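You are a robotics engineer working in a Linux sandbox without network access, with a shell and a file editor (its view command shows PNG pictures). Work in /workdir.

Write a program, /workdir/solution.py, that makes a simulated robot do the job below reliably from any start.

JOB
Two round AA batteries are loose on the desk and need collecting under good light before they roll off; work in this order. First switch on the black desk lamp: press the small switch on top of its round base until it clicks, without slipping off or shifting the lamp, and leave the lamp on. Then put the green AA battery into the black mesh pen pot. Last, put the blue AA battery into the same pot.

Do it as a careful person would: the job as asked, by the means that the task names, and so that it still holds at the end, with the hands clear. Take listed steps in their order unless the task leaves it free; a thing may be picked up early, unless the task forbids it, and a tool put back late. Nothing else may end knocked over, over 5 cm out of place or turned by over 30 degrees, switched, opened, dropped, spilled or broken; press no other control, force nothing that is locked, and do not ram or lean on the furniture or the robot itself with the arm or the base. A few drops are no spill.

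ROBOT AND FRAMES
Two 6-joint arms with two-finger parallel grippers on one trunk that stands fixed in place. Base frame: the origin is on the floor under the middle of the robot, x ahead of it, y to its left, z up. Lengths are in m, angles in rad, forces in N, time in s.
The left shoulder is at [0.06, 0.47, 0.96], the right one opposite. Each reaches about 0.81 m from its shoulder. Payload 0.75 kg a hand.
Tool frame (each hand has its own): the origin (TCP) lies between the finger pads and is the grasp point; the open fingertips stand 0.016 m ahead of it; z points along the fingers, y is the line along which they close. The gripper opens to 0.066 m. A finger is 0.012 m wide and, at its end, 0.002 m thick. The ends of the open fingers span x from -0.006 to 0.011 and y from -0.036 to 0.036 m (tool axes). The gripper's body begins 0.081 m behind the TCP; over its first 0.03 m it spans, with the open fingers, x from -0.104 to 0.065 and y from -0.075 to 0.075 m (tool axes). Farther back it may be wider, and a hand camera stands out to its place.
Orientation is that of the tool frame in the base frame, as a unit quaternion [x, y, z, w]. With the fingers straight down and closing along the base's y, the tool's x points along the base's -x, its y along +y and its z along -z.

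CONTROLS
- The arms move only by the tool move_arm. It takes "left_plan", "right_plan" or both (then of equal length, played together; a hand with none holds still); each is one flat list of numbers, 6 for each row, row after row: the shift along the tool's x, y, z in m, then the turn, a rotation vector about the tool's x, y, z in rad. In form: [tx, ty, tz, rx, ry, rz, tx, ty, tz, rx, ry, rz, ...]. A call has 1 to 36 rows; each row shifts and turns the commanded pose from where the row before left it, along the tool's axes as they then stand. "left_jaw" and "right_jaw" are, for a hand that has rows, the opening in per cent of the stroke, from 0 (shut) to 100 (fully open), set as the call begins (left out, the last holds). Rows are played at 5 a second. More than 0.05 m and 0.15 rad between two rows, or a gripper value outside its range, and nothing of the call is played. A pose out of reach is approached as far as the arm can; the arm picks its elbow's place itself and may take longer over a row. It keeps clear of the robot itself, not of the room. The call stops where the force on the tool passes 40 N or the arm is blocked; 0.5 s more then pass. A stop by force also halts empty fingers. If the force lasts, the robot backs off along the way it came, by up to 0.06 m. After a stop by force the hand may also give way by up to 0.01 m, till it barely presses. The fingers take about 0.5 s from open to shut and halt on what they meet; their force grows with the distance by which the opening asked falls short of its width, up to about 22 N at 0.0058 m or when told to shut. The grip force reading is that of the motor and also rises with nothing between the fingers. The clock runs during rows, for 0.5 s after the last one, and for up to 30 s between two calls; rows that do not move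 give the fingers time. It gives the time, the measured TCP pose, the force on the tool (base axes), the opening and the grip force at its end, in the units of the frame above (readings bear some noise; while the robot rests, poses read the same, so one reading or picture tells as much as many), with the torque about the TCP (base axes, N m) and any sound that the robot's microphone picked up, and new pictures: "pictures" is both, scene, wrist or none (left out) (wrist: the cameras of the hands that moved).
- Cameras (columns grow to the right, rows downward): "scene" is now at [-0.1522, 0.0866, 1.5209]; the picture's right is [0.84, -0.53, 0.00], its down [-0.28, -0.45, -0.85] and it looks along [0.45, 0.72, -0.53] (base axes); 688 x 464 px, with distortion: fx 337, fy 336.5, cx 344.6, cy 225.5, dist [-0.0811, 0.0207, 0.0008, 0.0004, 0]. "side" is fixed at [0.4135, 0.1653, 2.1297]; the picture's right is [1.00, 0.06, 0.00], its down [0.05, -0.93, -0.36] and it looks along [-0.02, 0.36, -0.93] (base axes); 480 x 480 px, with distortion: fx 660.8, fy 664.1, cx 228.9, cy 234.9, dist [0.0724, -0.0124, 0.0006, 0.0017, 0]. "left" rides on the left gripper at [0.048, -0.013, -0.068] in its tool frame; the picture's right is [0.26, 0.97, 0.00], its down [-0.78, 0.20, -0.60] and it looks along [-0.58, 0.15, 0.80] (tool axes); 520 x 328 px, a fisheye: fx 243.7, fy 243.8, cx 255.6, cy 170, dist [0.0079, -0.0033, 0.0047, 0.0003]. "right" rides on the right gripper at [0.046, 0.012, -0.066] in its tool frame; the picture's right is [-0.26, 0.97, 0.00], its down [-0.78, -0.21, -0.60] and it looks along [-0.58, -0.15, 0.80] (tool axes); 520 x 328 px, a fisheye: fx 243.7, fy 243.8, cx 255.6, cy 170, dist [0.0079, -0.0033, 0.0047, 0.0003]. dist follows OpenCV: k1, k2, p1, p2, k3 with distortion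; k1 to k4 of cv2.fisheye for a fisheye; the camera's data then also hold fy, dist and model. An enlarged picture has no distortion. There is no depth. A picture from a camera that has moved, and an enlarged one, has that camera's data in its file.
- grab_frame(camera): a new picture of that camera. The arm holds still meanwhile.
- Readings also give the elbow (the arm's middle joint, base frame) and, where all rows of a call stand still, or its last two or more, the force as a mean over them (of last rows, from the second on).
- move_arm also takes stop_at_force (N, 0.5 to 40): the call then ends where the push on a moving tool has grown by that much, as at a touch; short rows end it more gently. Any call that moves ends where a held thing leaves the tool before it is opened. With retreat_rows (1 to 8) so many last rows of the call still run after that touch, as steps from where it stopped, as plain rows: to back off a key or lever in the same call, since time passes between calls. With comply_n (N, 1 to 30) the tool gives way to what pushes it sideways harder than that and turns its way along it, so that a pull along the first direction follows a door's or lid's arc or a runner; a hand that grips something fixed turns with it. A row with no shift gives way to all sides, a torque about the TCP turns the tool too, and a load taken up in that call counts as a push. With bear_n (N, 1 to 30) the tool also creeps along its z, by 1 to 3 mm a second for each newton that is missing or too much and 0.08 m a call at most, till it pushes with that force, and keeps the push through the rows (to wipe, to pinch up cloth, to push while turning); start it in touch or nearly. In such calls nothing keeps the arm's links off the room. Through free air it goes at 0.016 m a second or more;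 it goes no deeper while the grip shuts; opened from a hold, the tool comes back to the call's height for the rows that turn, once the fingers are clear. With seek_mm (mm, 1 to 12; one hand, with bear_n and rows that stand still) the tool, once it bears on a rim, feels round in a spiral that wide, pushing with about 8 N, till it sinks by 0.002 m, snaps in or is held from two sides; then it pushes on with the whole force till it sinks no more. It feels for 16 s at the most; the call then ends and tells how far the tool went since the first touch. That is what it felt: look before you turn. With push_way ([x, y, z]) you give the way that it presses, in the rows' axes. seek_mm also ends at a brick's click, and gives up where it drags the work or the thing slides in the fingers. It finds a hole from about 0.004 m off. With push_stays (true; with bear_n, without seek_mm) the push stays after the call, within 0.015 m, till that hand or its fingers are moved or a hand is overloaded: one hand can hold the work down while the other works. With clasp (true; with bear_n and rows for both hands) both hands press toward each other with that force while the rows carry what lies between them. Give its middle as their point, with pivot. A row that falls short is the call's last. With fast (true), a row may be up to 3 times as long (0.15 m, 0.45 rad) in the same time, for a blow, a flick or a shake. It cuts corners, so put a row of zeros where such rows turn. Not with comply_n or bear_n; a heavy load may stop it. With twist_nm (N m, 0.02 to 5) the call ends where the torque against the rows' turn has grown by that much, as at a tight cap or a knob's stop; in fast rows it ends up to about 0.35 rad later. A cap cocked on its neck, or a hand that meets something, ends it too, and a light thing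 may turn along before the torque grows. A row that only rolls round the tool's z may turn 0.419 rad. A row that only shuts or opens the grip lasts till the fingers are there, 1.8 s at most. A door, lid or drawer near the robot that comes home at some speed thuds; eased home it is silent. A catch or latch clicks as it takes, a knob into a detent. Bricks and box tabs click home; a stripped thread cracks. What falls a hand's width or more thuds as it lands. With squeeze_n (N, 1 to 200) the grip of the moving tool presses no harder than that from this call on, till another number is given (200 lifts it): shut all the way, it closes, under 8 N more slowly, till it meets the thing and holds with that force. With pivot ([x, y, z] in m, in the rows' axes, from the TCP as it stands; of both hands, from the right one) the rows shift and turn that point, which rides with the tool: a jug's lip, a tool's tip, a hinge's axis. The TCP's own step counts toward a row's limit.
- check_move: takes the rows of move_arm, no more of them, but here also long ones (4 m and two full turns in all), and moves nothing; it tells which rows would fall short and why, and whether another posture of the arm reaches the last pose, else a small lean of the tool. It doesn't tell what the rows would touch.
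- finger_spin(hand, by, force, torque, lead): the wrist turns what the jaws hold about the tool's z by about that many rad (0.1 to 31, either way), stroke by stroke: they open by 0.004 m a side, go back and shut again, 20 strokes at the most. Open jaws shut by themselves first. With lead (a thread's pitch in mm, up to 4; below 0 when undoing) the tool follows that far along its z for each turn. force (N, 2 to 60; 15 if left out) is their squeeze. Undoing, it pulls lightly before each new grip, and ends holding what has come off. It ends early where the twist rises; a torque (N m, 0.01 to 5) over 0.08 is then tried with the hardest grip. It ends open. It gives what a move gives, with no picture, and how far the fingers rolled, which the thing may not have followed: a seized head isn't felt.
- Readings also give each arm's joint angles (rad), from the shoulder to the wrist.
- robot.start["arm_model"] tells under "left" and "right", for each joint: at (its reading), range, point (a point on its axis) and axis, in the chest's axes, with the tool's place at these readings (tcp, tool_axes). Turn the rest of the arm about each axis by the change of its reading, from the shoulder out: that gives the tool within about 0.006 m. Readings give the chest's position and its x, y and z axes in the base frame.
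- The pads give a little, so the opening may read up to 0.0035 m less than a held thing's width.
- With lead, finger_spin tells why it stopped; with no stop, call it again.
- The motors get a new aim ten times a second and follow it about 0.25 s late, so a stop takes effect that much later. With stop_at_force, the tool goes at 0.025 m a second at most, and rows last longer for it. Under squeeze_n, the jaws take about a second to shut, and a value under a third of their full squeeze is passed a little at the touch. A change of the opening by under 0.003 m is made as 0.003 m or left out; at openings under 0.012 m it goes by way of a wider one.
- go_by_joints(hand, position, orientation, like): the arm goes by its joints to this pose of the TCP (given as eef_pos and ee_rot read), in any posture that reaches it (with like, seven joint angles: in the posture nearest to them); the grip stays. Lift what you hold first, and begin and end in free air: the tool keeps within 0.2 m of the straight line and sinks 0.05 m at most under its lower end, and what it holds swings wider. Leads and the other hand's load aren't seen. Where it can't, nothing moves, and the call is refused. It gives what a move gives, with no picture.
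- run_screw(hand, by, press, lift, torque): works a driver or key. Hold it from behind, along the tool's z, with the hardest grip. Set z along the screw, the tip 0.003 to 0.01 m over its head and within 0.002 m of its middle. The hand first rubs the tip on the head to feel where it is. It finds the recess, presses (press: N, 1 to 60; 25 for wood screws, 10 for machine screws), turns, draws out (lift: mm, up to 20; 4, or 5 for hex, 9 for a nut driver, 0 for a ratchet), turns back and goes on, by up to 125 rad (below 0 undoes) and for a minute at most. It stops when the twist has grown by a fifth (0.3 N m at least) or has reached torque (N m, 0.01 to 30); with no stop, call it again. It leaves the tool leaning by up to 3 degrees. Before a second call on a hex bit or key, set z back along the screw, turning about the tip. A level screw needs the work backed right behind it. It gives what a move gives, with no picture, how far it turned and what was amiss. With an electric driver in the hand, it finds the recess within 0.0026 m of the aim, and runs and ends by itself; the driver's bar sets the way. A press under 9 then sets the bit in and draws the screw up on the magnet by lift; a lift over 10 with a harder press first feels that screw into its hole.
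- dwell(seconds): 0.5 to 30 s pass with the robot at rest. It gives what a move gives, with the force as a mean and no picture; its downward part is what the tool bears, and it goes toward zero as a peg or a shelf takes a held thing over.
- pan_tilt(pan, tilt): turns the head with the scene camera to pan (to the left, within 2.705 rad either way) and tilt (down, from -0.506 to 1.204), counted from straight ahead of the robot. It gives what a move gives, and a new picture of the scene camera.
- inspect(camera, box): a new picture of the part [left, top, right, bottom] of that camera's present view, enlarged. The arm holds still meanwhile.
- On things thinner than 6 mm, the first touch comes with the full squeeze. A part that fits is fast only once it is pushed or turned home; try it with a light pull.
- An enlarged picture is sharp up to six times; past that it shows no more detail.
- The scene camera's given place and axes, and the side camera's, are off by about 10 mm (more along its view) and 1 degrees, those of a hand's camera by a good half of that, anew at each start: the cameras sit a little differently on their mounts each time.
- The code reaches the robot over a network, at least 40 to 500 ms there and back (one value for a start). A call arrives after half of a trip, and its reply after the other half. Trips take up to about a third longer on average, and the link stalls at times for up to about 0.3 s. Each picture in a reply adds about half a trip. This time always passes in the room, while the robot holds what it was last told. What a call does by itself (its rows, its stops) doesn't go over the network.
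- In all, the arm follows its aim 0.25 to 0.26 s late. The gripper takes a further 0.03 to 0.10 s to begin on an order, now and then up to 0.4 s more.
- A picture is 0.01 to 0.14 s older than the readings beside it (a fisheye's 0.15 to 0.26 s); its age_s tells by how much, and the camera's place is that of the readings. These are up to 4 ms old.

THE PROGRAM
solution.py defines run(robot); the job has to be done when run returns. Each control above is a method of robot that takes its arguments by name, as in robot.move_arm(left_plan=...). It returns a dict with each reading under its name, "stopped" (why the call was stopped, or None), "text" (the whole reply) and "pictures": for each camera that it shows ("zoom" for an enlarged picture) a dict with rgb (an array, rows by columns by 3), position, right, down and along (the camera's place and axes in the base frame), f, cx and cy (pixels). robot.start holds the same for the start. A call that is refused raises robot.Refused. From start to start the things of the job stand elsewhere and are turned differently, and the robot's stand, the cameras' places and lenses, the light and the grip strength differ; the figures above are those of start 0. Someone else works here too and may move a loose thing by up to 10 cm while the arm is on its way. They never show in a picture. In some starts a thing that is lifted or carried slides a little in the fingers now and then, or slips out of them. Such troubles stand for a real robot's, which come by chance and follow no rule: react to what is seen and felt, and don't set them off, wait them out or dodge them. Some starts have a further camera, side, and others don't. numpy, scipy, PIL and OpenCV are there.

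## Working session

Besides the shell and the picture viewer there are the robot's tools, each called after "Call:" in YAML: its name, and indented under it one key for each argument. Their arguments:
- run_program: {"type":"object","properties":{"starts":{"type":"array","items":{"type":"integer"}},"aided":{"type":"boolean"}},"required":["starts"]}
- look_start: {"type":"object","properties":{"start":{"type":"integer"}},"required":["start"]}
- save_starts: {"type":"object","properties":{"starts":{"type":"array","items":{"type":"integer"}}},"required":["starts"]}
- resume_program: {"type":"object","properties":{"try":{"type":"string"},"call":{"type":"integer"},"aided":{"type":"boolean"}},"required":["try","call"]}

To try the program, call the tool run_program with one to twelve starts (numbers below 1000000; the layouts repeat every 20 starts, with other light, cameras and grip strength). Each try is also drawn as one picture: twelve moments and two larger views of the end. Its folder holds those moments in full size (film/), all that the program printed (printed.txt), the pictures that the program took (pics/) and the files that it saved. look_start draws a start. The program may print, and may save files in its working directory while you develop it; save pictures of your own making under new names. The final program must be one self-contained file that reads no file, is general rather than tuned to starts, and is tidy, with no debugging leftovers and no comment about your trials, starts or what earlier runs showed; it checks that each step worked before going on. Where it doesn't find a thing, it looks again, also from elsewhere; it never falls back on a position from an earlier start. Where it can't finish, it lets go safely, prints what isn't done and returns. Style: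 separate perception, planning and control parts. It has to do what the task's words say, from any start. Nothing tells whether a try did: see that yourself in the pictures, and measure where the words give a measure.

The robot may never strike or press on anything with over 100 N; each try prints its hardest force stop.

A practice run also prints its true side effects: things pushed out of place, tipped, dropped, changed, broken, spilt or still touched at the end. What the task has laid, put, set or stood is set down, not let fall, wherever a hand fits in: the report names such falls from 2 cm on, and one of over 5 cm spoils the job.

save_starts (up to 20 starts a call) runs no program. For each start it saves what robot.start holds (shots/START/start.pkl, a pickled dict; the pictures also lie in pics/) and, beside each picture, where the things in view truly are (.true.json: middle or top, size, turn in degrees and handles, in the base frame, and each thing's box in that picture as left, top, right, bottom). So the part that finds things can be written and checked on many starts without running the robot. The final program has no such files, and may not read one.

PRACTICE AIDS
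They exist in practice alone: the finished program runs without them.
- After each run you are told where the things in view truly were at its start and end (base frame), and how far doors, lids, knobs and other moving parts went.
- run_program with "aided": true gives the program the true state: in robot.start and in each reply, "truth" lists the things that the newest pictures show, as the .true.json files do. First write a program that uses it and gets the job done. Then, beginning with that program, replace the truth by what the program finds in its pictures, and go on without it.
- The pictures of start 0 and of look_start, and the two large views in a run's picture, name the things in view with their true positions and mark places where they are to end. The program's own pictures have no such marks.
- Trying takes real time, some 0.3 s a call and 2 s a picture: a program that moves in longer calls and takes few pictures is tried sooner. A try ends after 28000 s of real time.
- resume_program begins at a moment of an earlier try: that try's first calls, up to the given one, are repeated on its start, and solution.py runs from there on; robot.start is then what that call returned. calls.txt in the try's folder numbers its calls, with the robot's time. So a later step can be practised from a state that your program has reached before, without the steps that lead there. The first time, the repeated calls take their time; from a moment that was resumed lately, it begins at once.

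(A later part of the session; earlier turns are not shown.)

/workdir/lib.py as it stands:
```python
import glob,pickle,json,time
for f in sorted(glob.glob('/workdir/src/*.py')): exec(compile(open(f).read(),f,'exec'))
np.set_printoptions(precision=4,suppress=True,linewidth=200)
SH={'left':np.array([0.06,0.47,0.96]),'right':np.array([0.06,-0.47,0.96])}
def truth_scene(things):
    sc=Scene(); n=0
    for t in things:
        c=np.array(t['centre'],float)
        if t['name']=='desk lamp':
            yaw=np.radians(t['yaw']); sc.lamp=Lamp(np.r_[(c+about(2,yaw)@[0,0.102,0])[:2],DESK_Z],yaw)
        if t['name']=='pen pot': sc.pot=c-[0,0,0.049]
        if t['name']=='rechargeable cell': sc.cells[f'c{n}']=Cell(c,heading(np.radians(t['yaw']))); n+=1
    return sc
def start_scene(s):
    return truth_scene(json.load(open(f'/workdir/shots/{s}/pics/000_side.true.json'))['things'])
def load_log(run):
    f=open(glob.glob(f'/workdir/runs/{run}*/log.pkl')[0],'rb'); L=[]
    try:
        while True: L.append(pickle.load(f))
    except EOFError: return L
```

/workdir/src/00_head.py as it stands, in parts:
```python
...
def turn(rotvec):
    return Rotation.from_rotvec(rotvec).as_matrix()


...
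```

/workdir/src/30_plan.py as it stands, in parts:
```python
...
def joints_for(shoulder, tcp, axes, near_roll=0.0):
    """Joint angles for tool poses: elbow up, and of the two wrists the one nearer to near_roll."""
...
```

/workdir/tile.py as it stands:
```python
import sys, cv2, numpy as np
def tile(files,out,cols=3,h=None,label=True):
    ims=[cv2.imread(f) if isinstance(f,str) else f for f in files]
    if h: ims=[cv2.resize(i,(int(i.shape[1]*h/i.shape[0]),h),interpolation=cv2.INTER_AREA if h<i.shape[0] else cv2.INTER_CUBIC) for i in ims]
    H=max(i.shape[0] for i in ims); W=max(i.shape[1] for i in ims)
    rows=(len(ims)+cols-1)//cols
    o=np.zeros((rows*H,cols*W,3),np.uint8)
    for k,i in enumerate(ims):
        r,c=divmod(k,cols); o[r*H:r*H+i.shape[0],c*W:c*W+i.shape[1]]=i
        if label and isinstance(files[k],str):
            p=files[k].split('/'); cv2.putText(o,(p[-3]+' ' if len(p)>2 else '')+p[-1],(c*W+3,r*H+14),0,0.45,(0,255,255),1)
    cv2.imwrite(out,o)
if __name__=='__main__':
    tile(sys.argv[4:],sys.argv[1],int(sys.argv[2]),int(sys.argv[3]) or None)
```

View /workdir/t.png

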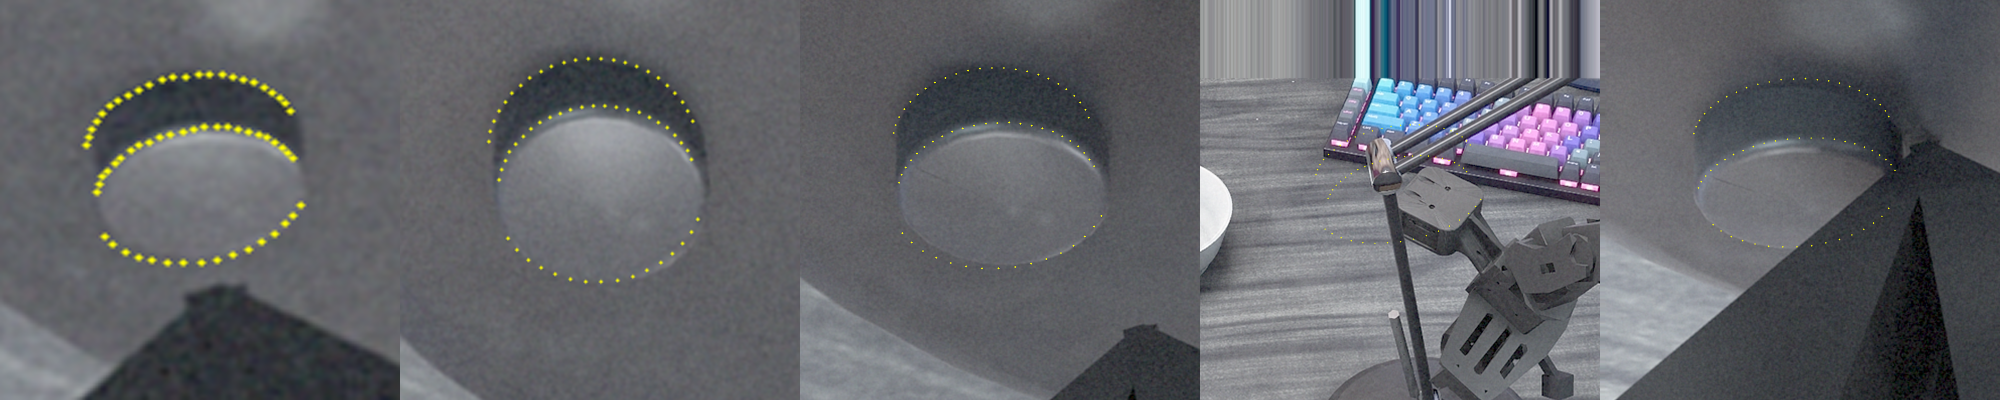

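```bash
cd /workdir; python3 - <<'E'
from lib import *
L=load_log('010'); r=L[0][2]; h='right'; p=np.array(r[h+'_eef_pos']); R=Rotation.from_quat(r[h+'_ee_rot']).as_matrix(); q=np.zeros(6)
for i,(n,k,r) in enumerate(L):
    if n!='move_arm' or h+'_plan' not in k: continue
    for j,row in enumerate(np.reshape(k[h+'_plan'],(-1,6))):
        p=p+R@row[:3]; R=R@turn(row[3:]); q=joints_for(SH[h],p,R,q[3])
        if i in(13,40) and abs(q[4])<0.33 or i==6 and j>22: print(i,j+1,q,p)
print(L[0][2]['arm_model']['right']['point'][1],L[0][2]['chest position'])
E
tail -12 runs/010_start10/calls.txt | cut -c1-150; P=runs/010_start10/pics; python3 tile.py t.png 4 330 $P/010_scene.png $P/049_scene.png $P/019_right.png $P/022_right.png $P/026_right.png $P/031_right.png $P/037_right.png $P/040_right.png $P/045_right.png $P/023_zoom.png $P/027_zoom.png $P/032_zoom.png
```

```text
6 24 [ 0.1062 -0.6764  1.5096  0.0087  1.9586 -0.0019] [ 0.2081 -0.4526  1.2454]
6 25 [-0.0008 -0.6765  1.5096  0.0087  1.9586 -0.002 ] [ 0.2091 -0.4685  1.2454]
6 26 [-0.0008 -0.6765  1.5096  0.0087  1.9586 -0.002 ] [ 0.2091 -0.4685  1.2454]
6 27 [-0.0008 -0.6765  1.5096  0.0087  1.9586 -0.002 ] [ 0.2091 -0.4685  1.2454]
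6 28 [-0.0008 -0.6765  1.5096  0.0087  1.9586 -0.002 ] [ 0.2091 -0.4685  1.2454]
13 19 [ 0.0289 -0.6753  2.8736  0.0951  0.2955  1.0484] [ 0.2822 -0.458   0.8962]
13 20 [ 0.0652 -0.617   2.8209  0.0599  0.257   1.0927] [ 0.3019 -0.4512  0.9065]
13 21 [ 0.1015 -0.5586  2.7863  0.0247  0.2185  1.1372] [ 0.3156 -0.4429  0.9095]
13 22 [ 0.1379 -0.5003  2.7516 -0.0108  0.18    1.1818] [ 0.3292 -0.433   0.9117]
13 23 [ 0.1742 -0.442   2.7169 -0.0465  0.1414  1.2267] [ 0.3425 -0.4216  0.913 ]
13 24 [ 0.2106 -0.3837  2.6822 -0.0828  0.1029  1.2722] [ 0.3553 -0.4086  0.9135]
13 25 [ 0.2469 -0.3254  2.6476 -0.1207  0.0644  1.3194] [ 0.3675 -0.3941  0.9131]
13 26 [ 0.2833 -0.2671  2.6129 -0.1675  0.0259  1.3754] [ 0.3787 -0.3781  0.9118]
13 27 [ 0.3196 -0.2088  2.5782 -0.1418 -0.0126  1.3589] [ 0.3888 -0.3608  0.9096]
13 28 [ 0.356  -0.1505  2.5435 -0.2075 -0.0511  1.4338] [ 0.3978 -0.3422  0.9064]
13 29 [ 0.3923 -0.0923  2.5088 -0.2468 -0.0896  1.4823] [ 0.4053 -0.3224  0.9023]
13 30 [ 0.4287 -0.034   2.4741 -0.2835 -0.1281  1.5282] [ 0.4112 -0.3016  0.8972]
13 31 [ 0.4651  0.0243  2.4394 -0.3194 -0.1666  1.5733] [ 0.4155 -0.28    0.8911]
13 32 [ 0.5014  0.0826  2.4048 -0.355  -0.2051  1.6181] [ 0.4179 -0.2577  0.8841]
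13 33 [ 0.5378  0.1409  2.3701 -0.3904 -0.2436  1.6627] [ 0.4184 -0.2349  0.8761]
13 34 [ 0.5742  0.1992  2.3354 -0.4256 -0.2821  1.7072] [ 0.4169 -0.2118  0.8672]
13 35 [ 0.6105  0.2574  2.3007 -0.4608 -0.3205  1.7516] [ 0.4132 -0.1887  0.8575]
13 36 [ 0.6105  0.2574  2.3007 -0.4608 -0.3205  1.7516] [ 0.4132 -0.1887  0.8575]
40 1 [ 0.6019  0.2119  2.3187 -0.4766 -0.3113  1.7343] [ 0.4126 -0.1938  0.8705]
40 2 [ 0.5638  0.155   2.3682 -0.4465 -0.2946  1.6783] [ 0.4121 -0.2177  0.8773]
40 3 [ 0.5258  0.0982  2.4178 -0.4163 -0.2778  1.6223] [ 0.4099 -0.2413  0.8832]
40 4 [ 0.4877  0.0413  2.4673 -0.3861 -0.2611  1.5662] [ 0.406  -0.2645  0.8881]
40 5 [ 0.4497 -0.0155  2.5168 -0.3559 -0.2443  1.5102] [ 0.4005 -0.287   0.892 ]
40 6 [ 0.4117 -0.0724  2.5664 -0.3257 -0.2275  1.4541] [ 0.3934 -0.3087  0.8948]
40 7 [ 0.3737 -0.1292  2.6159 -0.2954 -0.2108  1.3979] [ 0.3849 -0.3295  0.8967]
40 8 [ 0.3356 -0.1861  2.6654 -0.2651 -0.194   1.3417] [ 0.3752 -0.3494  0.8976]
40 9 [ 0.2976 -0.2429  2.7149 -0.2347 -0.1772  1.2855] [ 0.3642 -0.3681  0.8974]
40 10 [ 0.2596 -0.2998  2.7645 -0.2042 -0.1605  1.2291] [ 0.3522 -0.3857  0.8962]
40 11 [ 0.2216 -0.3566  2.814  -0.1735 -0.1437  1.1725] [ 0.3393 -0.402   0.8941]
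40 12 [ 0.1837 -0.4134  2.8635 -0.1425 -0.1269  1.1157] [ 0.3257 -0.417   0.8909]
40 13 [ 0.1457 -0.4703  2.913  -0.1111 -0.1102  1.0585] [ 0.3115 -0.4306  0.8868]
40 14 [ 0.1368 -0.4871  2.8417 -0.2359  0.0103  1.0676] [ 0.3223 -0.4344  0.8988]
40 15 [ 0.128  -0.5039  2.7919 -0.1839  0.1307  0.937 ] [ 0.3242 -0.4408  0.9049]
40 16 [ 0.1191 -0.5207  2.7421 -0.1931  0.2511  0.8677] [ 0.3248 -0.4479  0.9122]
[0.06, -0.47, 0.0] [-0.0001, 0.0001, 0.9599]
31 45.7 s move_arm
32 45.8 s grab_frame
33 46.8 s move_arm
34 47.8 s move_arm
35 47.9 s grab_frame
36 48.9 s move_arm
37 50.9 s move_arm
38 53.2 s move_arm
39 53.3 s grab_frame
40 57.5 s move_arm
41 58.7 s move_arm
42 58.7 s grab_frame
```

View /workdir/t.png

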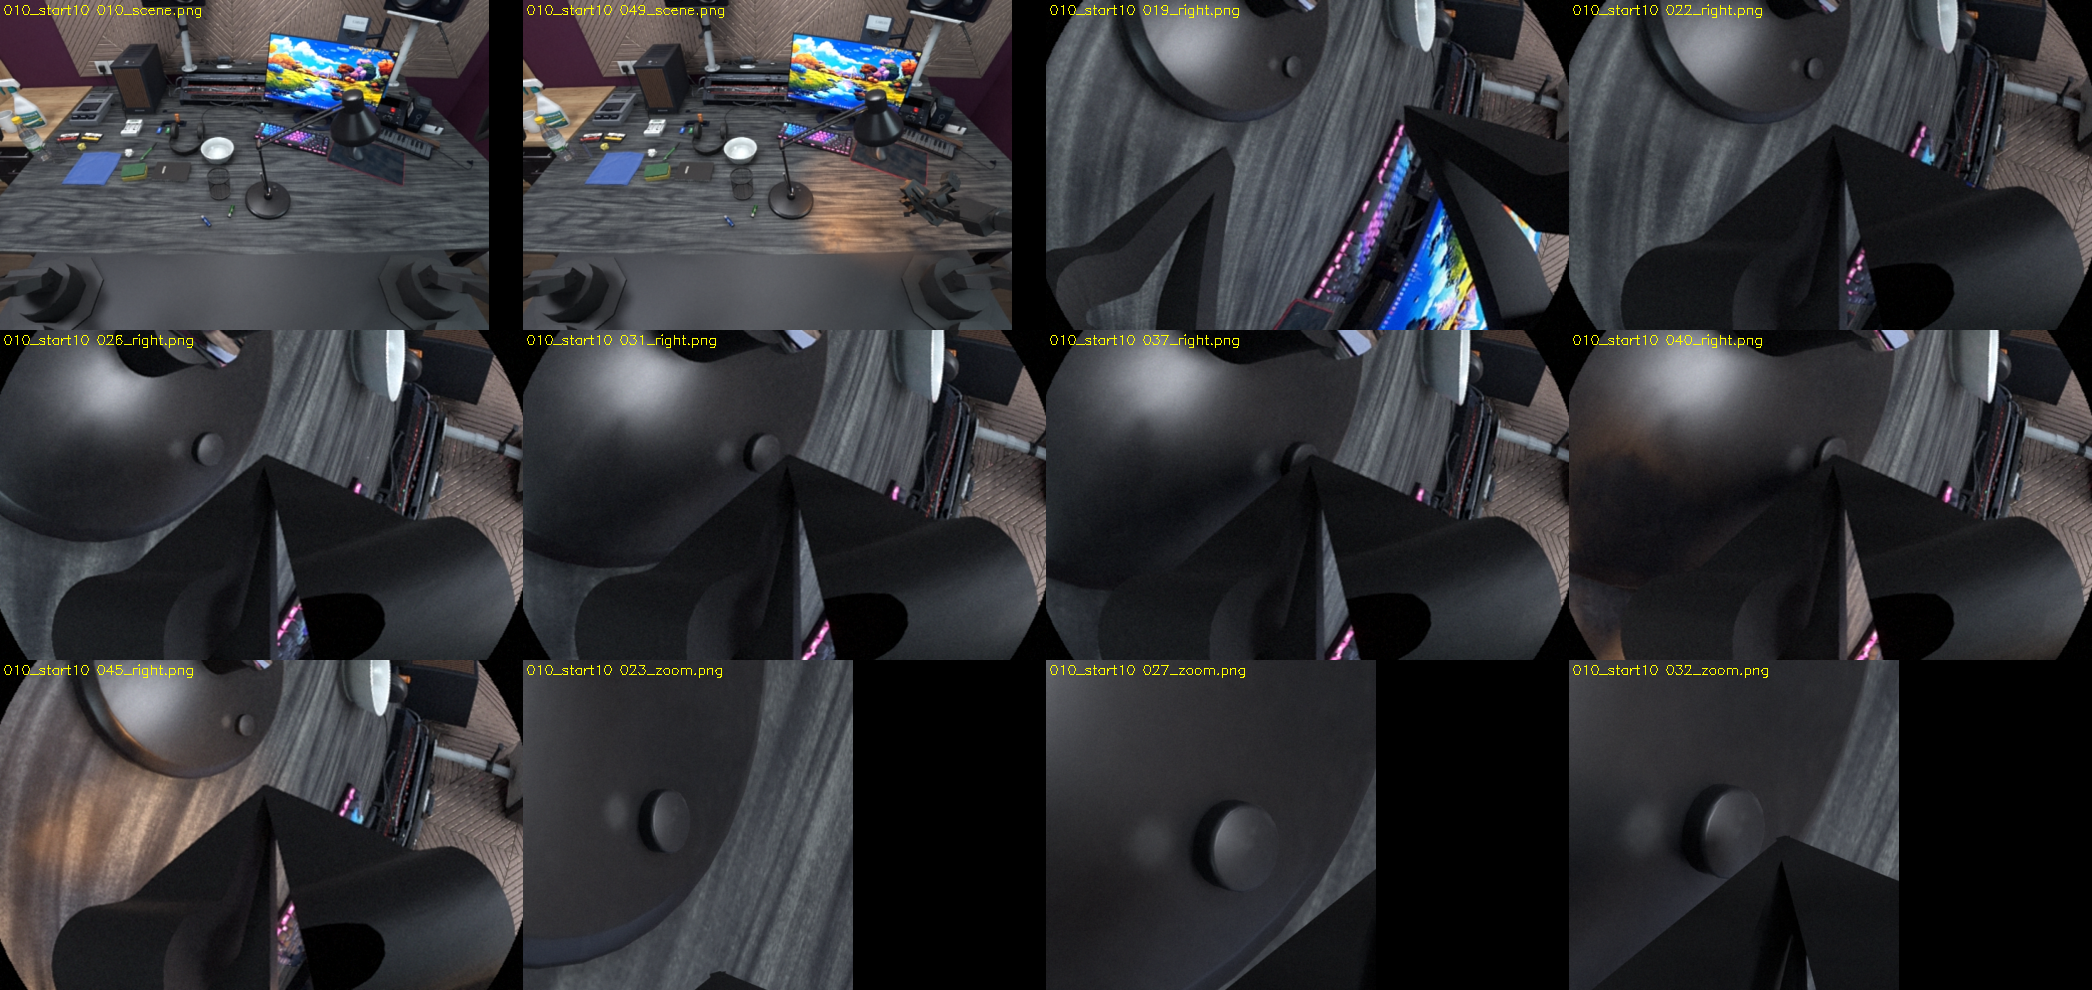

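```bash
cd /workdir && ls -la . src && cat build.py lib.py devlog.py && cat src/00_head.py src/05_things.py
```

```text
.:
total 3036
drwxr-xr-x  7 agent agent    4096 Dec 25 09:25 .
drwxr-xr-x 22 root  root     4096 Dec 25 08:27 ..
-rw-r--r--  1 agent agent    2304 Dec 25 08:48 base_exp.py
-rw-r--r--  1 agent agent     325 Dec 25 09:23 build.py
-rw-r--r--  1 agent agent    1119 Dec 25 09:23 devlog.py
-rw-r--r--  1 agent agent     894 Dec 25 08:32 dump.py
-rw-r--r--  1 agent agent     527 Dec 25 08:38 dump2.py
-rw-r--r--  1 agent agent    3233 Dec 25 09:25 exp1.py
-rw-r--r--  1 agent agent    4007 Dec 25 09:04 fingerfit.py
-rw-r--r--  1 agent agent    1162 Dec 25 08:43 g1.py
-rw-r--r--  1 agent agent     724 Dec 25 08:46 g2.py
-rw-r--r--  1 agent agent     486 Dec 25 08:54 g3.py
-rw-r--r--  1 agent agent     747 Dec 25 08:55 g4.py
-rw-r--r--  1 agent agent     975 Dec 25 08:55 g5.py
-rw-r--r--  1 agent agent     896 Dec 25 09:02 g6.py
-rw-r--r--  1 agent agent     307 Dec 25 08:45 gam.py
-rw-r--r--  1 agent agent    1395 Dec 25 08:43 geo.py
-rw-r--r--  1 agent agent    1060 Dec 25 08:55 kin.py
-rw-r--r--  1 agent agent     556 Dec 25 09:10 lag.py
-rw-r--r--  1 agent agent     957 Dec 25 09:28 lib.py
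-rw-r--r--  1 agent agent     523 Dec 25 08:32 mont.py
drwxr-xr-x  2 agent agent    4096 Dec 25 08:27 pics
drwxr-xr-x 10 agent agent    4096 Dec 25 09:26 runs
drwxr-xr-x 42 agent agent    4096 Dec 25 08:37 shots
-rw-r--r--  1 agent agent   36358 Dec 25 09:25 solution.py
drwxr-xr-x  2 agent agent    4096 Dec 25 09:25 src
drwxr-xr-x  3 agent agent    4096 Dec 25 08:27 start0
-rw-r--r--  1 agent agent     846 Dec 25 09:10 stiff.py
-rw-r--r--  1 agent agent 2921124 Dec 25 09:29 t.png
-rw-r--r--  1 agent agent     776 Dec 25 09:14 t2.py
-rw-r--r--  1 agent agent    1418 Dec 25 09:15 t3.py
-rw-r--r--  1 agent agent    1297 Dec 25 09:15 t4.py
-rw-r--r--  1 agent agent    1023 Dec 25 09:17 t5.py
-rw-r--r--  1 agent agent     884 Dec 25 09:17 t6.py
-rw-r--r--  1 agent agent    1626 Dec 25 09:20 t7.py
-rw-r--r--  1 agent agent     813 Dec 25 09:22 t8.py
-rw-r--r--  1 agent agent    1575 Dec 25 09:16 t_plan.py
-rw-r--r--  1 agent agent     825 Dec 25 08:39 tile.py

src:
total 52
drwxr-xr-x 2 agent agent  4096 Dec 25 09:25 .
drwxr-xr-x 7 agent agent  4096 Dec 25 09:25 ..
-rw-r--r-- 1 agent agent  2792 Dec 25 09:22 00_head.py
-rw-r--r-- 1 agent agent   764 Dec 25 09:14 05_things.py
-rw-r--r-- 1 agent agent  7374 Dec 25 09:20 10_view.py
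-rw-r--r-- 1 agent agent  1641 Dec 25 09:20 12_hand.py
-rw-r--r-- 1 agent agent 14314 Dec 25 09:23 30_plan.py
-rw-r--r-- 1 agent agent  5121 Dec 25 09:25 40_control.py
import sys,glob
args=sys.argv[1:]; dev='-d' in args; extra=[a for a in args if a.endswith('.py')]
s=''.join(open(f).read() for f in sorted(glob.glob('src/*.py'))+extra).rstrip('\n')+'\n'
if dev: s+=open('devlog.py').read()
open('solution.py','w').write(s); compile(s,'solution.py','exec'); print(len(s.splitlines()),'lines')
import glob,pickle,json,time
for f in sorted(glob.glob('/workdir/src/*.py')): exec(compile(open(f).read(),f,'exec'))
np.set_printoptions(precision=4,suppress=True,linewidth=200)
SH={'left':np.array([0.06,0.47,0.96]),'right':np.array([0.06,-0.47,0.96])}
def truth_scene(things):
    sc=Scene(); n=0
    for t in things:
        c=np.array(t['centre'],float)
        if t['name']=='desk lamp':
            yaw=np.radians(t['yaw']); sc.lamp=Lamp(np.r_[(c+about(2,yaw)@[0,0.102,0])[:2],DESK_Z],yaw)
        if t['name']=='pen pot': sc.pot=c-[0,0,0.049]
        if t['name']=='rechargeable cell': sc.cells[f'c{n}']=Cell(c,heading(np.radians(t['yaw']))); n+=1
    return sc
def start_scene(s):
    return truth_scene(json.load(open(f'/workdir/shots/{s}/pics/000_side.true.json'))['things'])
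def load_log(run):
    f=open(glob.glob(f'/workdir/runs/{run}*/log.pkl')[0],'rb'); L=[]
    try:
        while True: L.append(pickle.load(f))
    except EOFError: return L


class Logged:
    def __init__(self, robot):
        import pickle
        self._robot, self._file, self._pickle = robot, open("log.pkl", "wb"), pickle
        self.start, self.Refused, self.truth, self.count = robot.start, robot.Refused, {}, 0
        self._note("start", {}, robot.start)

    def _note(self, name, kwargs, reply):
        slim = dict(reply)
        slim["pictures"] = {c: {k: v for k, v in p.items() if k != "rgb"} for c, p in reply.get("pictures", {}).items()}
        if "truth" in slim:
            slim["truth"] = [t for t in slim["truth"] if not t["name"].endswith(" key")]
            self.last_truth = slim["truth"]
        self._pickle.dump((name, kwargs, slim), self._file)
        self._file.flush()

    def __getattr__(self, name):
        def call(**kwargs):
            reply = getattr(self._robot, name)(**kwargs)
            self.count += 1
            self.last = reply
            self._note(name, kwargs, reply)
            return reply
        return call


_run = run


def run(robot):
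    np.set_printoptions(precision=4, suppress=True, linewidth=200)
    _run(Logged(robot))
"""Switch on the desk lamp, then put the green and the blue AA cell into the pen pot.

Parts: geometry, perception (pictures -> places), planning (places -> poses and
paths), control (poses -> robot calls) and the job itself. Units: m, rad, N.
"""
from dataclasses import dataclass, field

import cv2
import numpy as np
from scipy import ndimage
from scipy.spatial.transform import Rotation

# Sizes of the things. The lamp's parts are given from the middle of its foot.
DESK_Z = 0.76
CELL_RADIUS, CELL_LENGTH, CELL_CAP = 0.00725, 0.050, 0.010
POT_RADIUS, POT_HEIGHT, POT_RIM = 0.040, 0.098, 0.003
BASE_RADIUS, BASE_HEIGHT = 0.085, 0.020
BUTTON, BUTTON_RADIUS, BUTTON_HEIGHT = np.array([0.047, -0.030, 0.025]), 0.0077, 0.0045
STEM_FOOT, STEM_KNEE, STEM_END = np.array([[0, 0, 0.045], [0, 0.045, 0.275], [0, -0.17, 0.41]])
STEM_SPREAD, STEM_RADIUS = np.array([0.009, 0, 0]), 0.0035
LAMP_RODS = [((0, 0, 0.02), (0, 0, 0.04), 0.017), ((0, 0.012, 0.06), (0, 0.033, 0.15), 0.007),
             (STEM_FOOT + STEM_SPREAD, STEM_KNEE + STEM_SPREAD, STEM_RADIUS),
             (STEM_FOOT - STEM_SPREAD, STEM_KNEE - STEM_SPREAD, STEM_RADIUS), (STEM_KNEE, STEM_END, 0.014)]
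SHADE_MOUTH, SHADE_TOP = np.array([[0, -0.222, 0.325], [0, -0.188, 0.452]])
SHADE_PROFILE = (0, 0.015, 0.075, 0.13), (0.07, 0.069, 0.031, 0.028)

# A finger in the tool frame: its tip, and how two of its edges run back from there (x, y per m).
TIP_X, TIP_Z, TIP_THICKNESS = (0.0004, 0.0101), 0.016, 0.0019
OUTER_SLOPE, INNER_SLOPE = (0.2055, 0.4232), (-0.3522, 0.0953)
SIGHT_LINE = np.array([-0.04, 0, 0.084])
FULL_OPENING, RELEASE_OPENING = 0.066, 0.020
GRIP_OFFSET, TIP_GAP = 0.007, 0.001

UP = np.array([0.0, 0.0, 1.0])


class Trouble(Exception):
    """A step did not work out."""


# ------------------------------------------------------------------ geometry

def unit(v):
    return v / np.maximum(np.linalg.norm(v, axis=-1, keepdims=True), 1e-12)


def turn(rotvec):
    return Rotation.from_rotvec(rotvec).as_matrix()


def about(axis, angle):
    """Rotation matrices about axis 0, 1 or 2, for an angle or an array of angles."""
    angle = np.asarray(angle, float)
    i, j = (axis + 1) % 3, (axis + 2) % 3
    m = np.zeros(angle.shape + (3, 3))
    m[..., axis, axis] = 1
    m[..., i, i] = m[..., j, j] = np.cos(angle)
    m[..., j, i] = np.sin(angle)
    m[..., i, j] = -np.sin(angle)
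    return m


def heading(angle):
    """Level unit vectors."""
    return np.stack([np.cos(angle), np.sin(angle), np.zeros_like(angle)], -1)


def bearing(v):
    return np.arctan2(v[..., 1], v[..., 0])


def level_distance(a, b):
    return np.linalg.norm((a - b)[..., :2], axis=-1)


def wrap(angle):
    return (angle + np.pi) % (2 * np.pi) - np.pi


def grid(*values):
    return [v.ravel() for v in np.meshgrid(*values)]


# ------------------------------------------------------------------ the things

@dataclass
class Lamp:
    foot: np.ndarray
    yaw: float

    def place(self, offsets):
        return self.foot + np.asarray(offsets) @ about(2, self.yaw).T

    @property
    def button(self):
        return self.place(BUTTON)


@dataclass
class Cell:
    middle: np.ndarray
    axis: np.ndarray

    def points(self, count=7):
        reach = CELL_LENGTH / 2 - CELL_RADIUS / 2
        return self.middle + np.linspace(-reach, reach, count)[:, None] * self.axis


@dataclass
class Scene:
    """What is known of the desk: the lamp, the middle of the pot's foot, the loose cells."""
    lamp: Lamp = None
    pot: np.ndarray = None
    cells: dict = field(default_factory=dict)
```

```bash
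cd /workdir && cat src/10_view.py src/12_hand.py src/40_control.py
```

```text
# ------------------------------------------------------------------ perception

class View:
    """One picture with its camera."""

    def __init__(self, picture, origin=None, axes=None):
        self.rgb = np.asarray(picture["rgb"], np.float32)
        self.grey = self.rgb.mean(2)
        self.size = np.array(self.grey.shape[::-1])
        if origin is None:
            origin = picture["position"]
            axes = np.column_stack([picture["right"], picture["down"], picture["along"]])
        self.origin = np.array(origin, float)
        self.axes = Rotation.from_matrix(axes).as_matrix()
        self.focal = np.array([picture["f"], picture.get("fy", picture["f"])], float)
        self.centre = np.array([picture["cx"], picture["cy"]], float)
        self.dist = np.array(picture.get("dist", np.zeros(5)), float)
        self.fisheye = picture.get("model") == "fisheye"
        self._smooth = {}

    def project(self, points):
        """Pixels of points; those outside the lens's field land far off the picture."""
        x, y, z = np.moveaxis((points - self.origin) @ self.axes, -1, 0)
        k = self.dist
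        radius = np.maximum(np.hypot(x, y), 1e-9)
        if self.fisheye:
            angle = np.arctan2(radius, z)
            seen = angle < 1.08
            a2 = angle * angle
            scale = angle * (1 + a2 * (k[0] + a2 * (k[1] + a2 * (k[2] + a2 * k[3])))) / radius
            u, v = x * scale, y * scale
        else:
            seen = radius < 2.0 * z
            x, y = x / np.maximum(z, 1e-3), y / np.maximum(z, 1e-3)
            r2 = x * x + y * y
            scale = 1 + r2 * (k[0] + r2 * (k[1] + r2 * k[4]))
            u = x * scale + 2 * k[2] * x * y + k[3] * (r2 + 2 * x * x)
            v = y * scale + 2 * k[3] * x * y + k[2] * (r2 + 2 * y * y)
        return np.where(seen[..., None], np.stack([u, v], -1) * self.focal + self.centre, -1e4)

    def rays(self, pixels):
        pixels = np.asarray(pixels, float)
        flat = ((pixels - self.centre) / self.focal).reshape(-1, 1, 2)
        lens = cv2.fisheye if self.fisheye else cv2
        xy = lens.undistortPoints(flat, np.eye(3), self.dist).reshape(pixels.shape)
        return unit(np.concatenate([xy, np.ones_like(xy[..., :1])], -1) @ self.axes.T)

    def on_level(self, pixels, z):
        rays = self.rays(pixels)
        return self.origin + rays * ((z - self.origin[2]) / np.minimum(rays[..., 2:], -0.02))

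    def holds(self, pixels, border=2):
        return np.all((pixels > border) & (pixels < self.size - 1 - border), -1)

    def pixels_per_m(self, point):
        offset = point - self.origin
        return self.focal[0] / (np.linalg.norm(offset) if self.fisheye else offset @ self.axes[:, 2])

    def brightness(self, pixels, blur=0.7):
        blur = round(float(blur), 1)
        if blur not in self._smooth:
            self._smooth[blur] = cv2.GaussianBlur(self.grey, (0, 0), blur)
        return ndimage.map_coordinates(self._smooth[blur], [pixels[..., 1], pixels[..., 0]],
                                       order=1, mode="nearest")


# An outline is an array (3, ..., n, 3): points, directions along it, and
# directions toward the side that is expected to look lighter.

def line(start, end, lighter, count):
    share = (np.arange(count)[:, None] + 0.5) / count
    start, end, lighter = (np.asarray(v, float)[..., None, :] for v in (start, end, lighter))
    return np.stack(np.broadcast_arrays(start + share * (end - start), unit(end - start), lighter))


def arc(centre, radius, middle, half, count, lighter=1):
    """Part of a level circle; lighter is 1 for its outside and -1 for its inside."""
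    share = (2 * np.arange(count) + 1) / count - 1
    angle = np.asarray(middle)[..., None] + np.asarray(half)[..., None] * share
    out = heading(angle)
    return np.stack(np.broadcast_arrays(centre[..., None, :] + radius * out,
                                        heading(angle + np.pi / 2), lighter * out))


def join(*outlines):
    return np.concatenate(outlines, -2)


def shifted(outline, shifts):
    return np.stack(np.broadcast_arrays(outline[0] + shifts[..., None, :], outline[1], outline[2]))


def trace(view, outline):
    """Pixels of an outline, and its normals in the picture toward the lighter side."""
    points, along, lighter = outline
    pixels = view.project(points)
    tangent = unit(view.project(points + 1e-4 * along) - pixels)
    normal = tangent[..., ::-1] * [1, -1]
    side = np.sum(normal * (view.project(points + 1e-4 * lighter) - pixels), -1, keepdims=True)
    return pixels, normal * np.sign(side)


def contrast(view, outline, step):
    """How well the picture shows each outline: -1 to 1 for each of its points."""
    pixels, normal = trace(view, outline)
    light, dark = (view.brightness(pixels + s * normal, max(0.6 * step, 0.5)) for s in (step, -step))
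    return np.tanh((light - dark) / (0.1 * (light + dark) + 2)) * view.holds(pixels)


def nearest_edges(view, outline, reach):
    """For each point of an outline: the best edge across it, the normal and a weight."""
    pixels, normal = trace(view, outline)
    offsets = np.arange(-reach - 1.5, reach + 1.6, 0.5)
    profile = view.brightness(pixels[:, None] + offsets[:, None] * normal[:, None])
    rise = profile[:, 4:] - profile[:, :-4]
    offsets = offsets[2:-2]
    strength = np.clip(rise / (0.15 * (profile[:, 4:] + profile[:, :-4]) + 3), 0, None)
    peak = (rise[:, 1:-1] >= rise[:, :-2]) & (rise[:, 1:-1] > rise[:, 2:])
    merit = peak * strength[:, 1:-1] * np.exp(-0.5 * (offsets[1:-1] / reach) ** 2)
    row, best = np.arange(len(pixels)), merit.argmax(1) + 1
    before, at, after = (rise[row, best + i] for i in (-1, 0, 1))
    shift = offsets[best] + np.clip(0.25 * (after - before) / np.maximum(2 * at - before - after, 1e-6), -0.5, 0.5)
    weight = np.minimum(strength[row, best], 1) * (merit.max(1) > 0) * view.holds(pixels)
    return pixels + shift[:, None] * normal, normal, weight


def fit_outlines(views, model, start, spread, reaches):
    """Move the parameters of model(parameters, view) until its outlines lie on edges.

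    spread is how far each parameter may be from start, reaches the pixels searched in
    each round. Returns the parameters and the share of points that found their edge.
    """
    start, spread = np.asarray(start, float), np.asarray(spread, float)
    x = np.zeros(len(start))

    def pixels(at):
        return np.concatenate([v.project(model(start + at * spread, v)[0]) for v in views])

    for reach in reaches:
        found = [nearest_edges(v, model(start + x * spread, v), reach) for v in views]
        edge, normal, weight = (np.concatenate(part) for part in zip(*found))
        here = pixels(x)
        miss = np.sum((edge - here) * normal, 1)
        slope = np.stack([np.sum((pixels(x + 1e-3 * e) - here) * normal, 1) / 1e-3
                          for e in np.eye(len(x))], 1)
        weight = weight * (np.abs(slope).max(1) < 1e4)
        step = np.zeros(len(x))
        for scale in np.geomspace(reach, max(0.15 * reach, 0.5), 6):
            w = weight / (1 + ((miss - slope @ step) / scale) ** 2) ** 2
            step = np.linalg.solve(slope.T @ (w[:, None] * slope) + np.eye(len(x)), slope.T @ (w * miss) - x)
        x = x + step
    hit = (np.abs(miss - slope @ step) < 1.0) & (weight > 0.25)
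    return start + x * spread, float(hit.mean())


def finger_outline(opening):
    """The fingers' edges that the hand camera sees against the desk, in the tool frame."""
    parts, inside = [], opening / 2 - 0.0003
    for side in (1, -1):
        mirror = np.array([1, side, 1])
        corner, edge = mirror * [TIP_X[1], inside + TIP_THICKNESS, TIP_Z], mirror * [*OUTER_SLOPE, -1]
        parts.append(line(corner + 0.001 * edge, corner + 0.04 * edge, [0, side, 0.3], 16))
        if opening > 0.04:
            heel, edge = mirror * [TIP_X[0], inside, TIP_Z], mirror * [*INNER_SLOPE, -1]
            parts.append(line(heel, heel + 0.03 * edge, [0, -side, 0], 12))
            parts.append(line(heel + [0.0087, 0, 0], heel + [0.001, 0, 0], [0, -side, 0], 6))
    return join(*parts)


def fit_mount(pictures, origin, axes):
    """The hand camera's true place and axes in the tool frame, from {opening: picture}."""
    openings = {View(picture, origin, axes): opening for opening, picture in pictures.items()}

    def model(error, view):
        outline = finger_outline(openings[view])
        outline[0] -= origin + error[:3]
        outline = outline @ turn(error[3:])
        outline[0] += origin
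        return outline

    shifts = np.column_stack(grid(*[np.arange(-0.0135, 0.014, 0.0015)] * 3))
    score = sum(contrast(view, shifted(finger_outline(opening), -shifts), 2.5).mean(-1)
                for view, opening in openings.items())
    error, share = fit_outlines(list(openings), model, [*shifts[score.argmax()], 0, 0, 0],
                                [0.004, 0.004, 0.006, 0.007, 0.007, 0.007], [5, 3, 2])
    return origin + error[:3], turn(error[3:]) @ axes, share


# ------------------------------------------------------------------ control

# Friction leaves each joint this far behind its aim, moving forward and backward.
LAG_FORWARD = np.array([0.002, 0.010, 0.009, 0.003, 0.002, 0.002])
LAG_BACKWARD = np.array([-0.002, -0.026, -0.009, -0.004, -0.010, -0.003])
BRISK, GENTLE, CREEP = 0.025, 0.010, 0.003  # m a row


def zoom(robot, camera, view, point, radius):
    """An enlarged view of what lies within radius of a point."""
    half = np.clip(radius * view.pixels_per_m(point), 36, 150) * (view.size / view.size[1] if camera == "scene" else 1)
    middle = np.clip(view.project(point), half, view.size - half)
    box = [int(value) for value in (*(middle - half), *(middle + half))]
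    return View(robot.inspect(camera=camera, box=box)["pictures"]["zoom"], view.origin, view.axes)


class Arm:
    """One arm with its gripper and its hand camera."""

    def __init__(self, robot, side):
        self.robot, self.side = robot, side
        self.shoulder = np.add(robot.start["chest position"], robot.start["arm_model"][side]["point"][1])
        self.aim, self.sounds, self.held = np.zeros(6), [], None
        self.read(robot.start)
        self.aim = self.joints
        camera = View(robot.start["pictures"][side])
        self.mount = (camera.origin - self.tcp) @ self.axes, self.axes.T @ camera.axes
        self.calibrated = False

    def read(self, reply):
        self.tcp = np.array(reply[f"{self.side}_eef_pos"])
        self.axes = Rotation.from_quat(reply[f"{self.side}_ee_rot"]).as_matrix()
        self.joints = joints_for(self.shoulder, self.tcp, self.axes, self.aim[3])
        self.opening = reply[f"{self.side}_grip_width"]
        self.sounds.append(str(reply.get("heard", "")))

    def play(self, aims, rest=0, **options):
        """Move the joints' aims through the given values, a row for each where that is allowed."""
        steps = [self.aim]
        for aim in aims:
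            steps.extend(subdivide(self.shoulder, steps[-1], aim, 0.045, 0.14))
        _, _, tcp, axes = arm_frames(self.shoulder, np.array(steps + [steps[-1]] * rest))
        rows = np.hstack([np.einsum("nij,ni->nj", axes[:-1], np.diff(tcp, axis=0)),
                          Rotation.from_matrix(np.swapaxes(axes[:-1], 1, 2) @ axes[1:]).as_rotvec()])
        self.aim = steps[-1]
        for first in range(0, len(rows), 36):
            reply = self.robot.move_arm(**{f"{self.side}_plan": rows[first:first + 36].ravel().tolist()}, **options)
            self.read(reply)
            if reply["stopped"]:
                self.aim = self.joints
                raise Trouble(f"the {self.side} arm was stopped ({reply['stopped']})")

    def follow(self, corners, pace, rest=0):
        """Go through joint angles, leading each joint by its friction."""
        lag = np.clip(self.aim - self.joints, LAG_BACKWARD - 0.03, LAG_FORWARD + 0.03)
        path, aims = [self.joints], []
        for corner in corners:
            path.extend(subdivide(self.shoulder, path[-1], corner, pace, 0.11))
        for before, after in zip(path, path[1:]):
            wanted = np.where(after > before, np.maximum(lag, LAG_FORWARD), np.minimum(lag, LAG_BACKWARD))
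            lag = lag + (wanted - lag) * np.minimum(np.abs(after - before) / 0.004, 1)
            aims += [after + lag] if aims else [before + lag, after + lag]
        self.play(aims, rest)

    def slide(self, tcp, axes, pace=GENTLE, rest=0):
        """Go along a straight line."""
        count = int(np.linalg.norm(tcp - self.tcp) / pace) + 1
        rotvec = Rotation.from_matrix(self.axes.T @ axes).as_rotvec()
        path = [self.joints]
        for share in np.arange(1, count + 1) / count:
            path.append(joints_for(self.shoulder, self.tcp + share * (tcp - self.tcp),
                                   self.axes @ turn(share * rotvec), path[-1][3]))
        self.follow(path[1:], 1.5 * pace, rest)

    def settle(self, tcp, axes, pace=GENTLE, within=0.0015):
        for _ in range(3):
            self.slide(tcp, axes, pace, rest=1)
            if np.linalg.norm(tcp - self.tcp) < within:
                break

    def travel(self, scene, goal):
        self.follow(plan_path(scene, self.shoulder, self.joints, goal, self.opening, self.held), BRISK, rest=3)

    def grip(self, opening, rest=3):
        self.play([], rest, **{f"{self.side}_jaw": 100 * opening / FULL_OPENING})

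    def picture(self):
        return self.robot.grab_frame(camera=self.side)["pictures"][self.side]

    def look(self):
        return View(self.picture(), self.tcp + self.axes @ self.mount[0], self.axes @ self.mount[1])

    def calibrate(self):
        """Find out from the fingers' outlines how the camera sits on the hand."""
        pictures = {}
        for opening in (FULL_OPENING, 0.0):
            self.grip(opening, rest=4)
            pictures[opening] = self.picture()
        origin, axes, share = fit_mount(pictures, *self.mount)
        if share < 0.4:
            raise Trouble(f"the {self.side} hand's camera does not make out the fingers")
        self.mount, self.calibrated = (origin, axes), True
```

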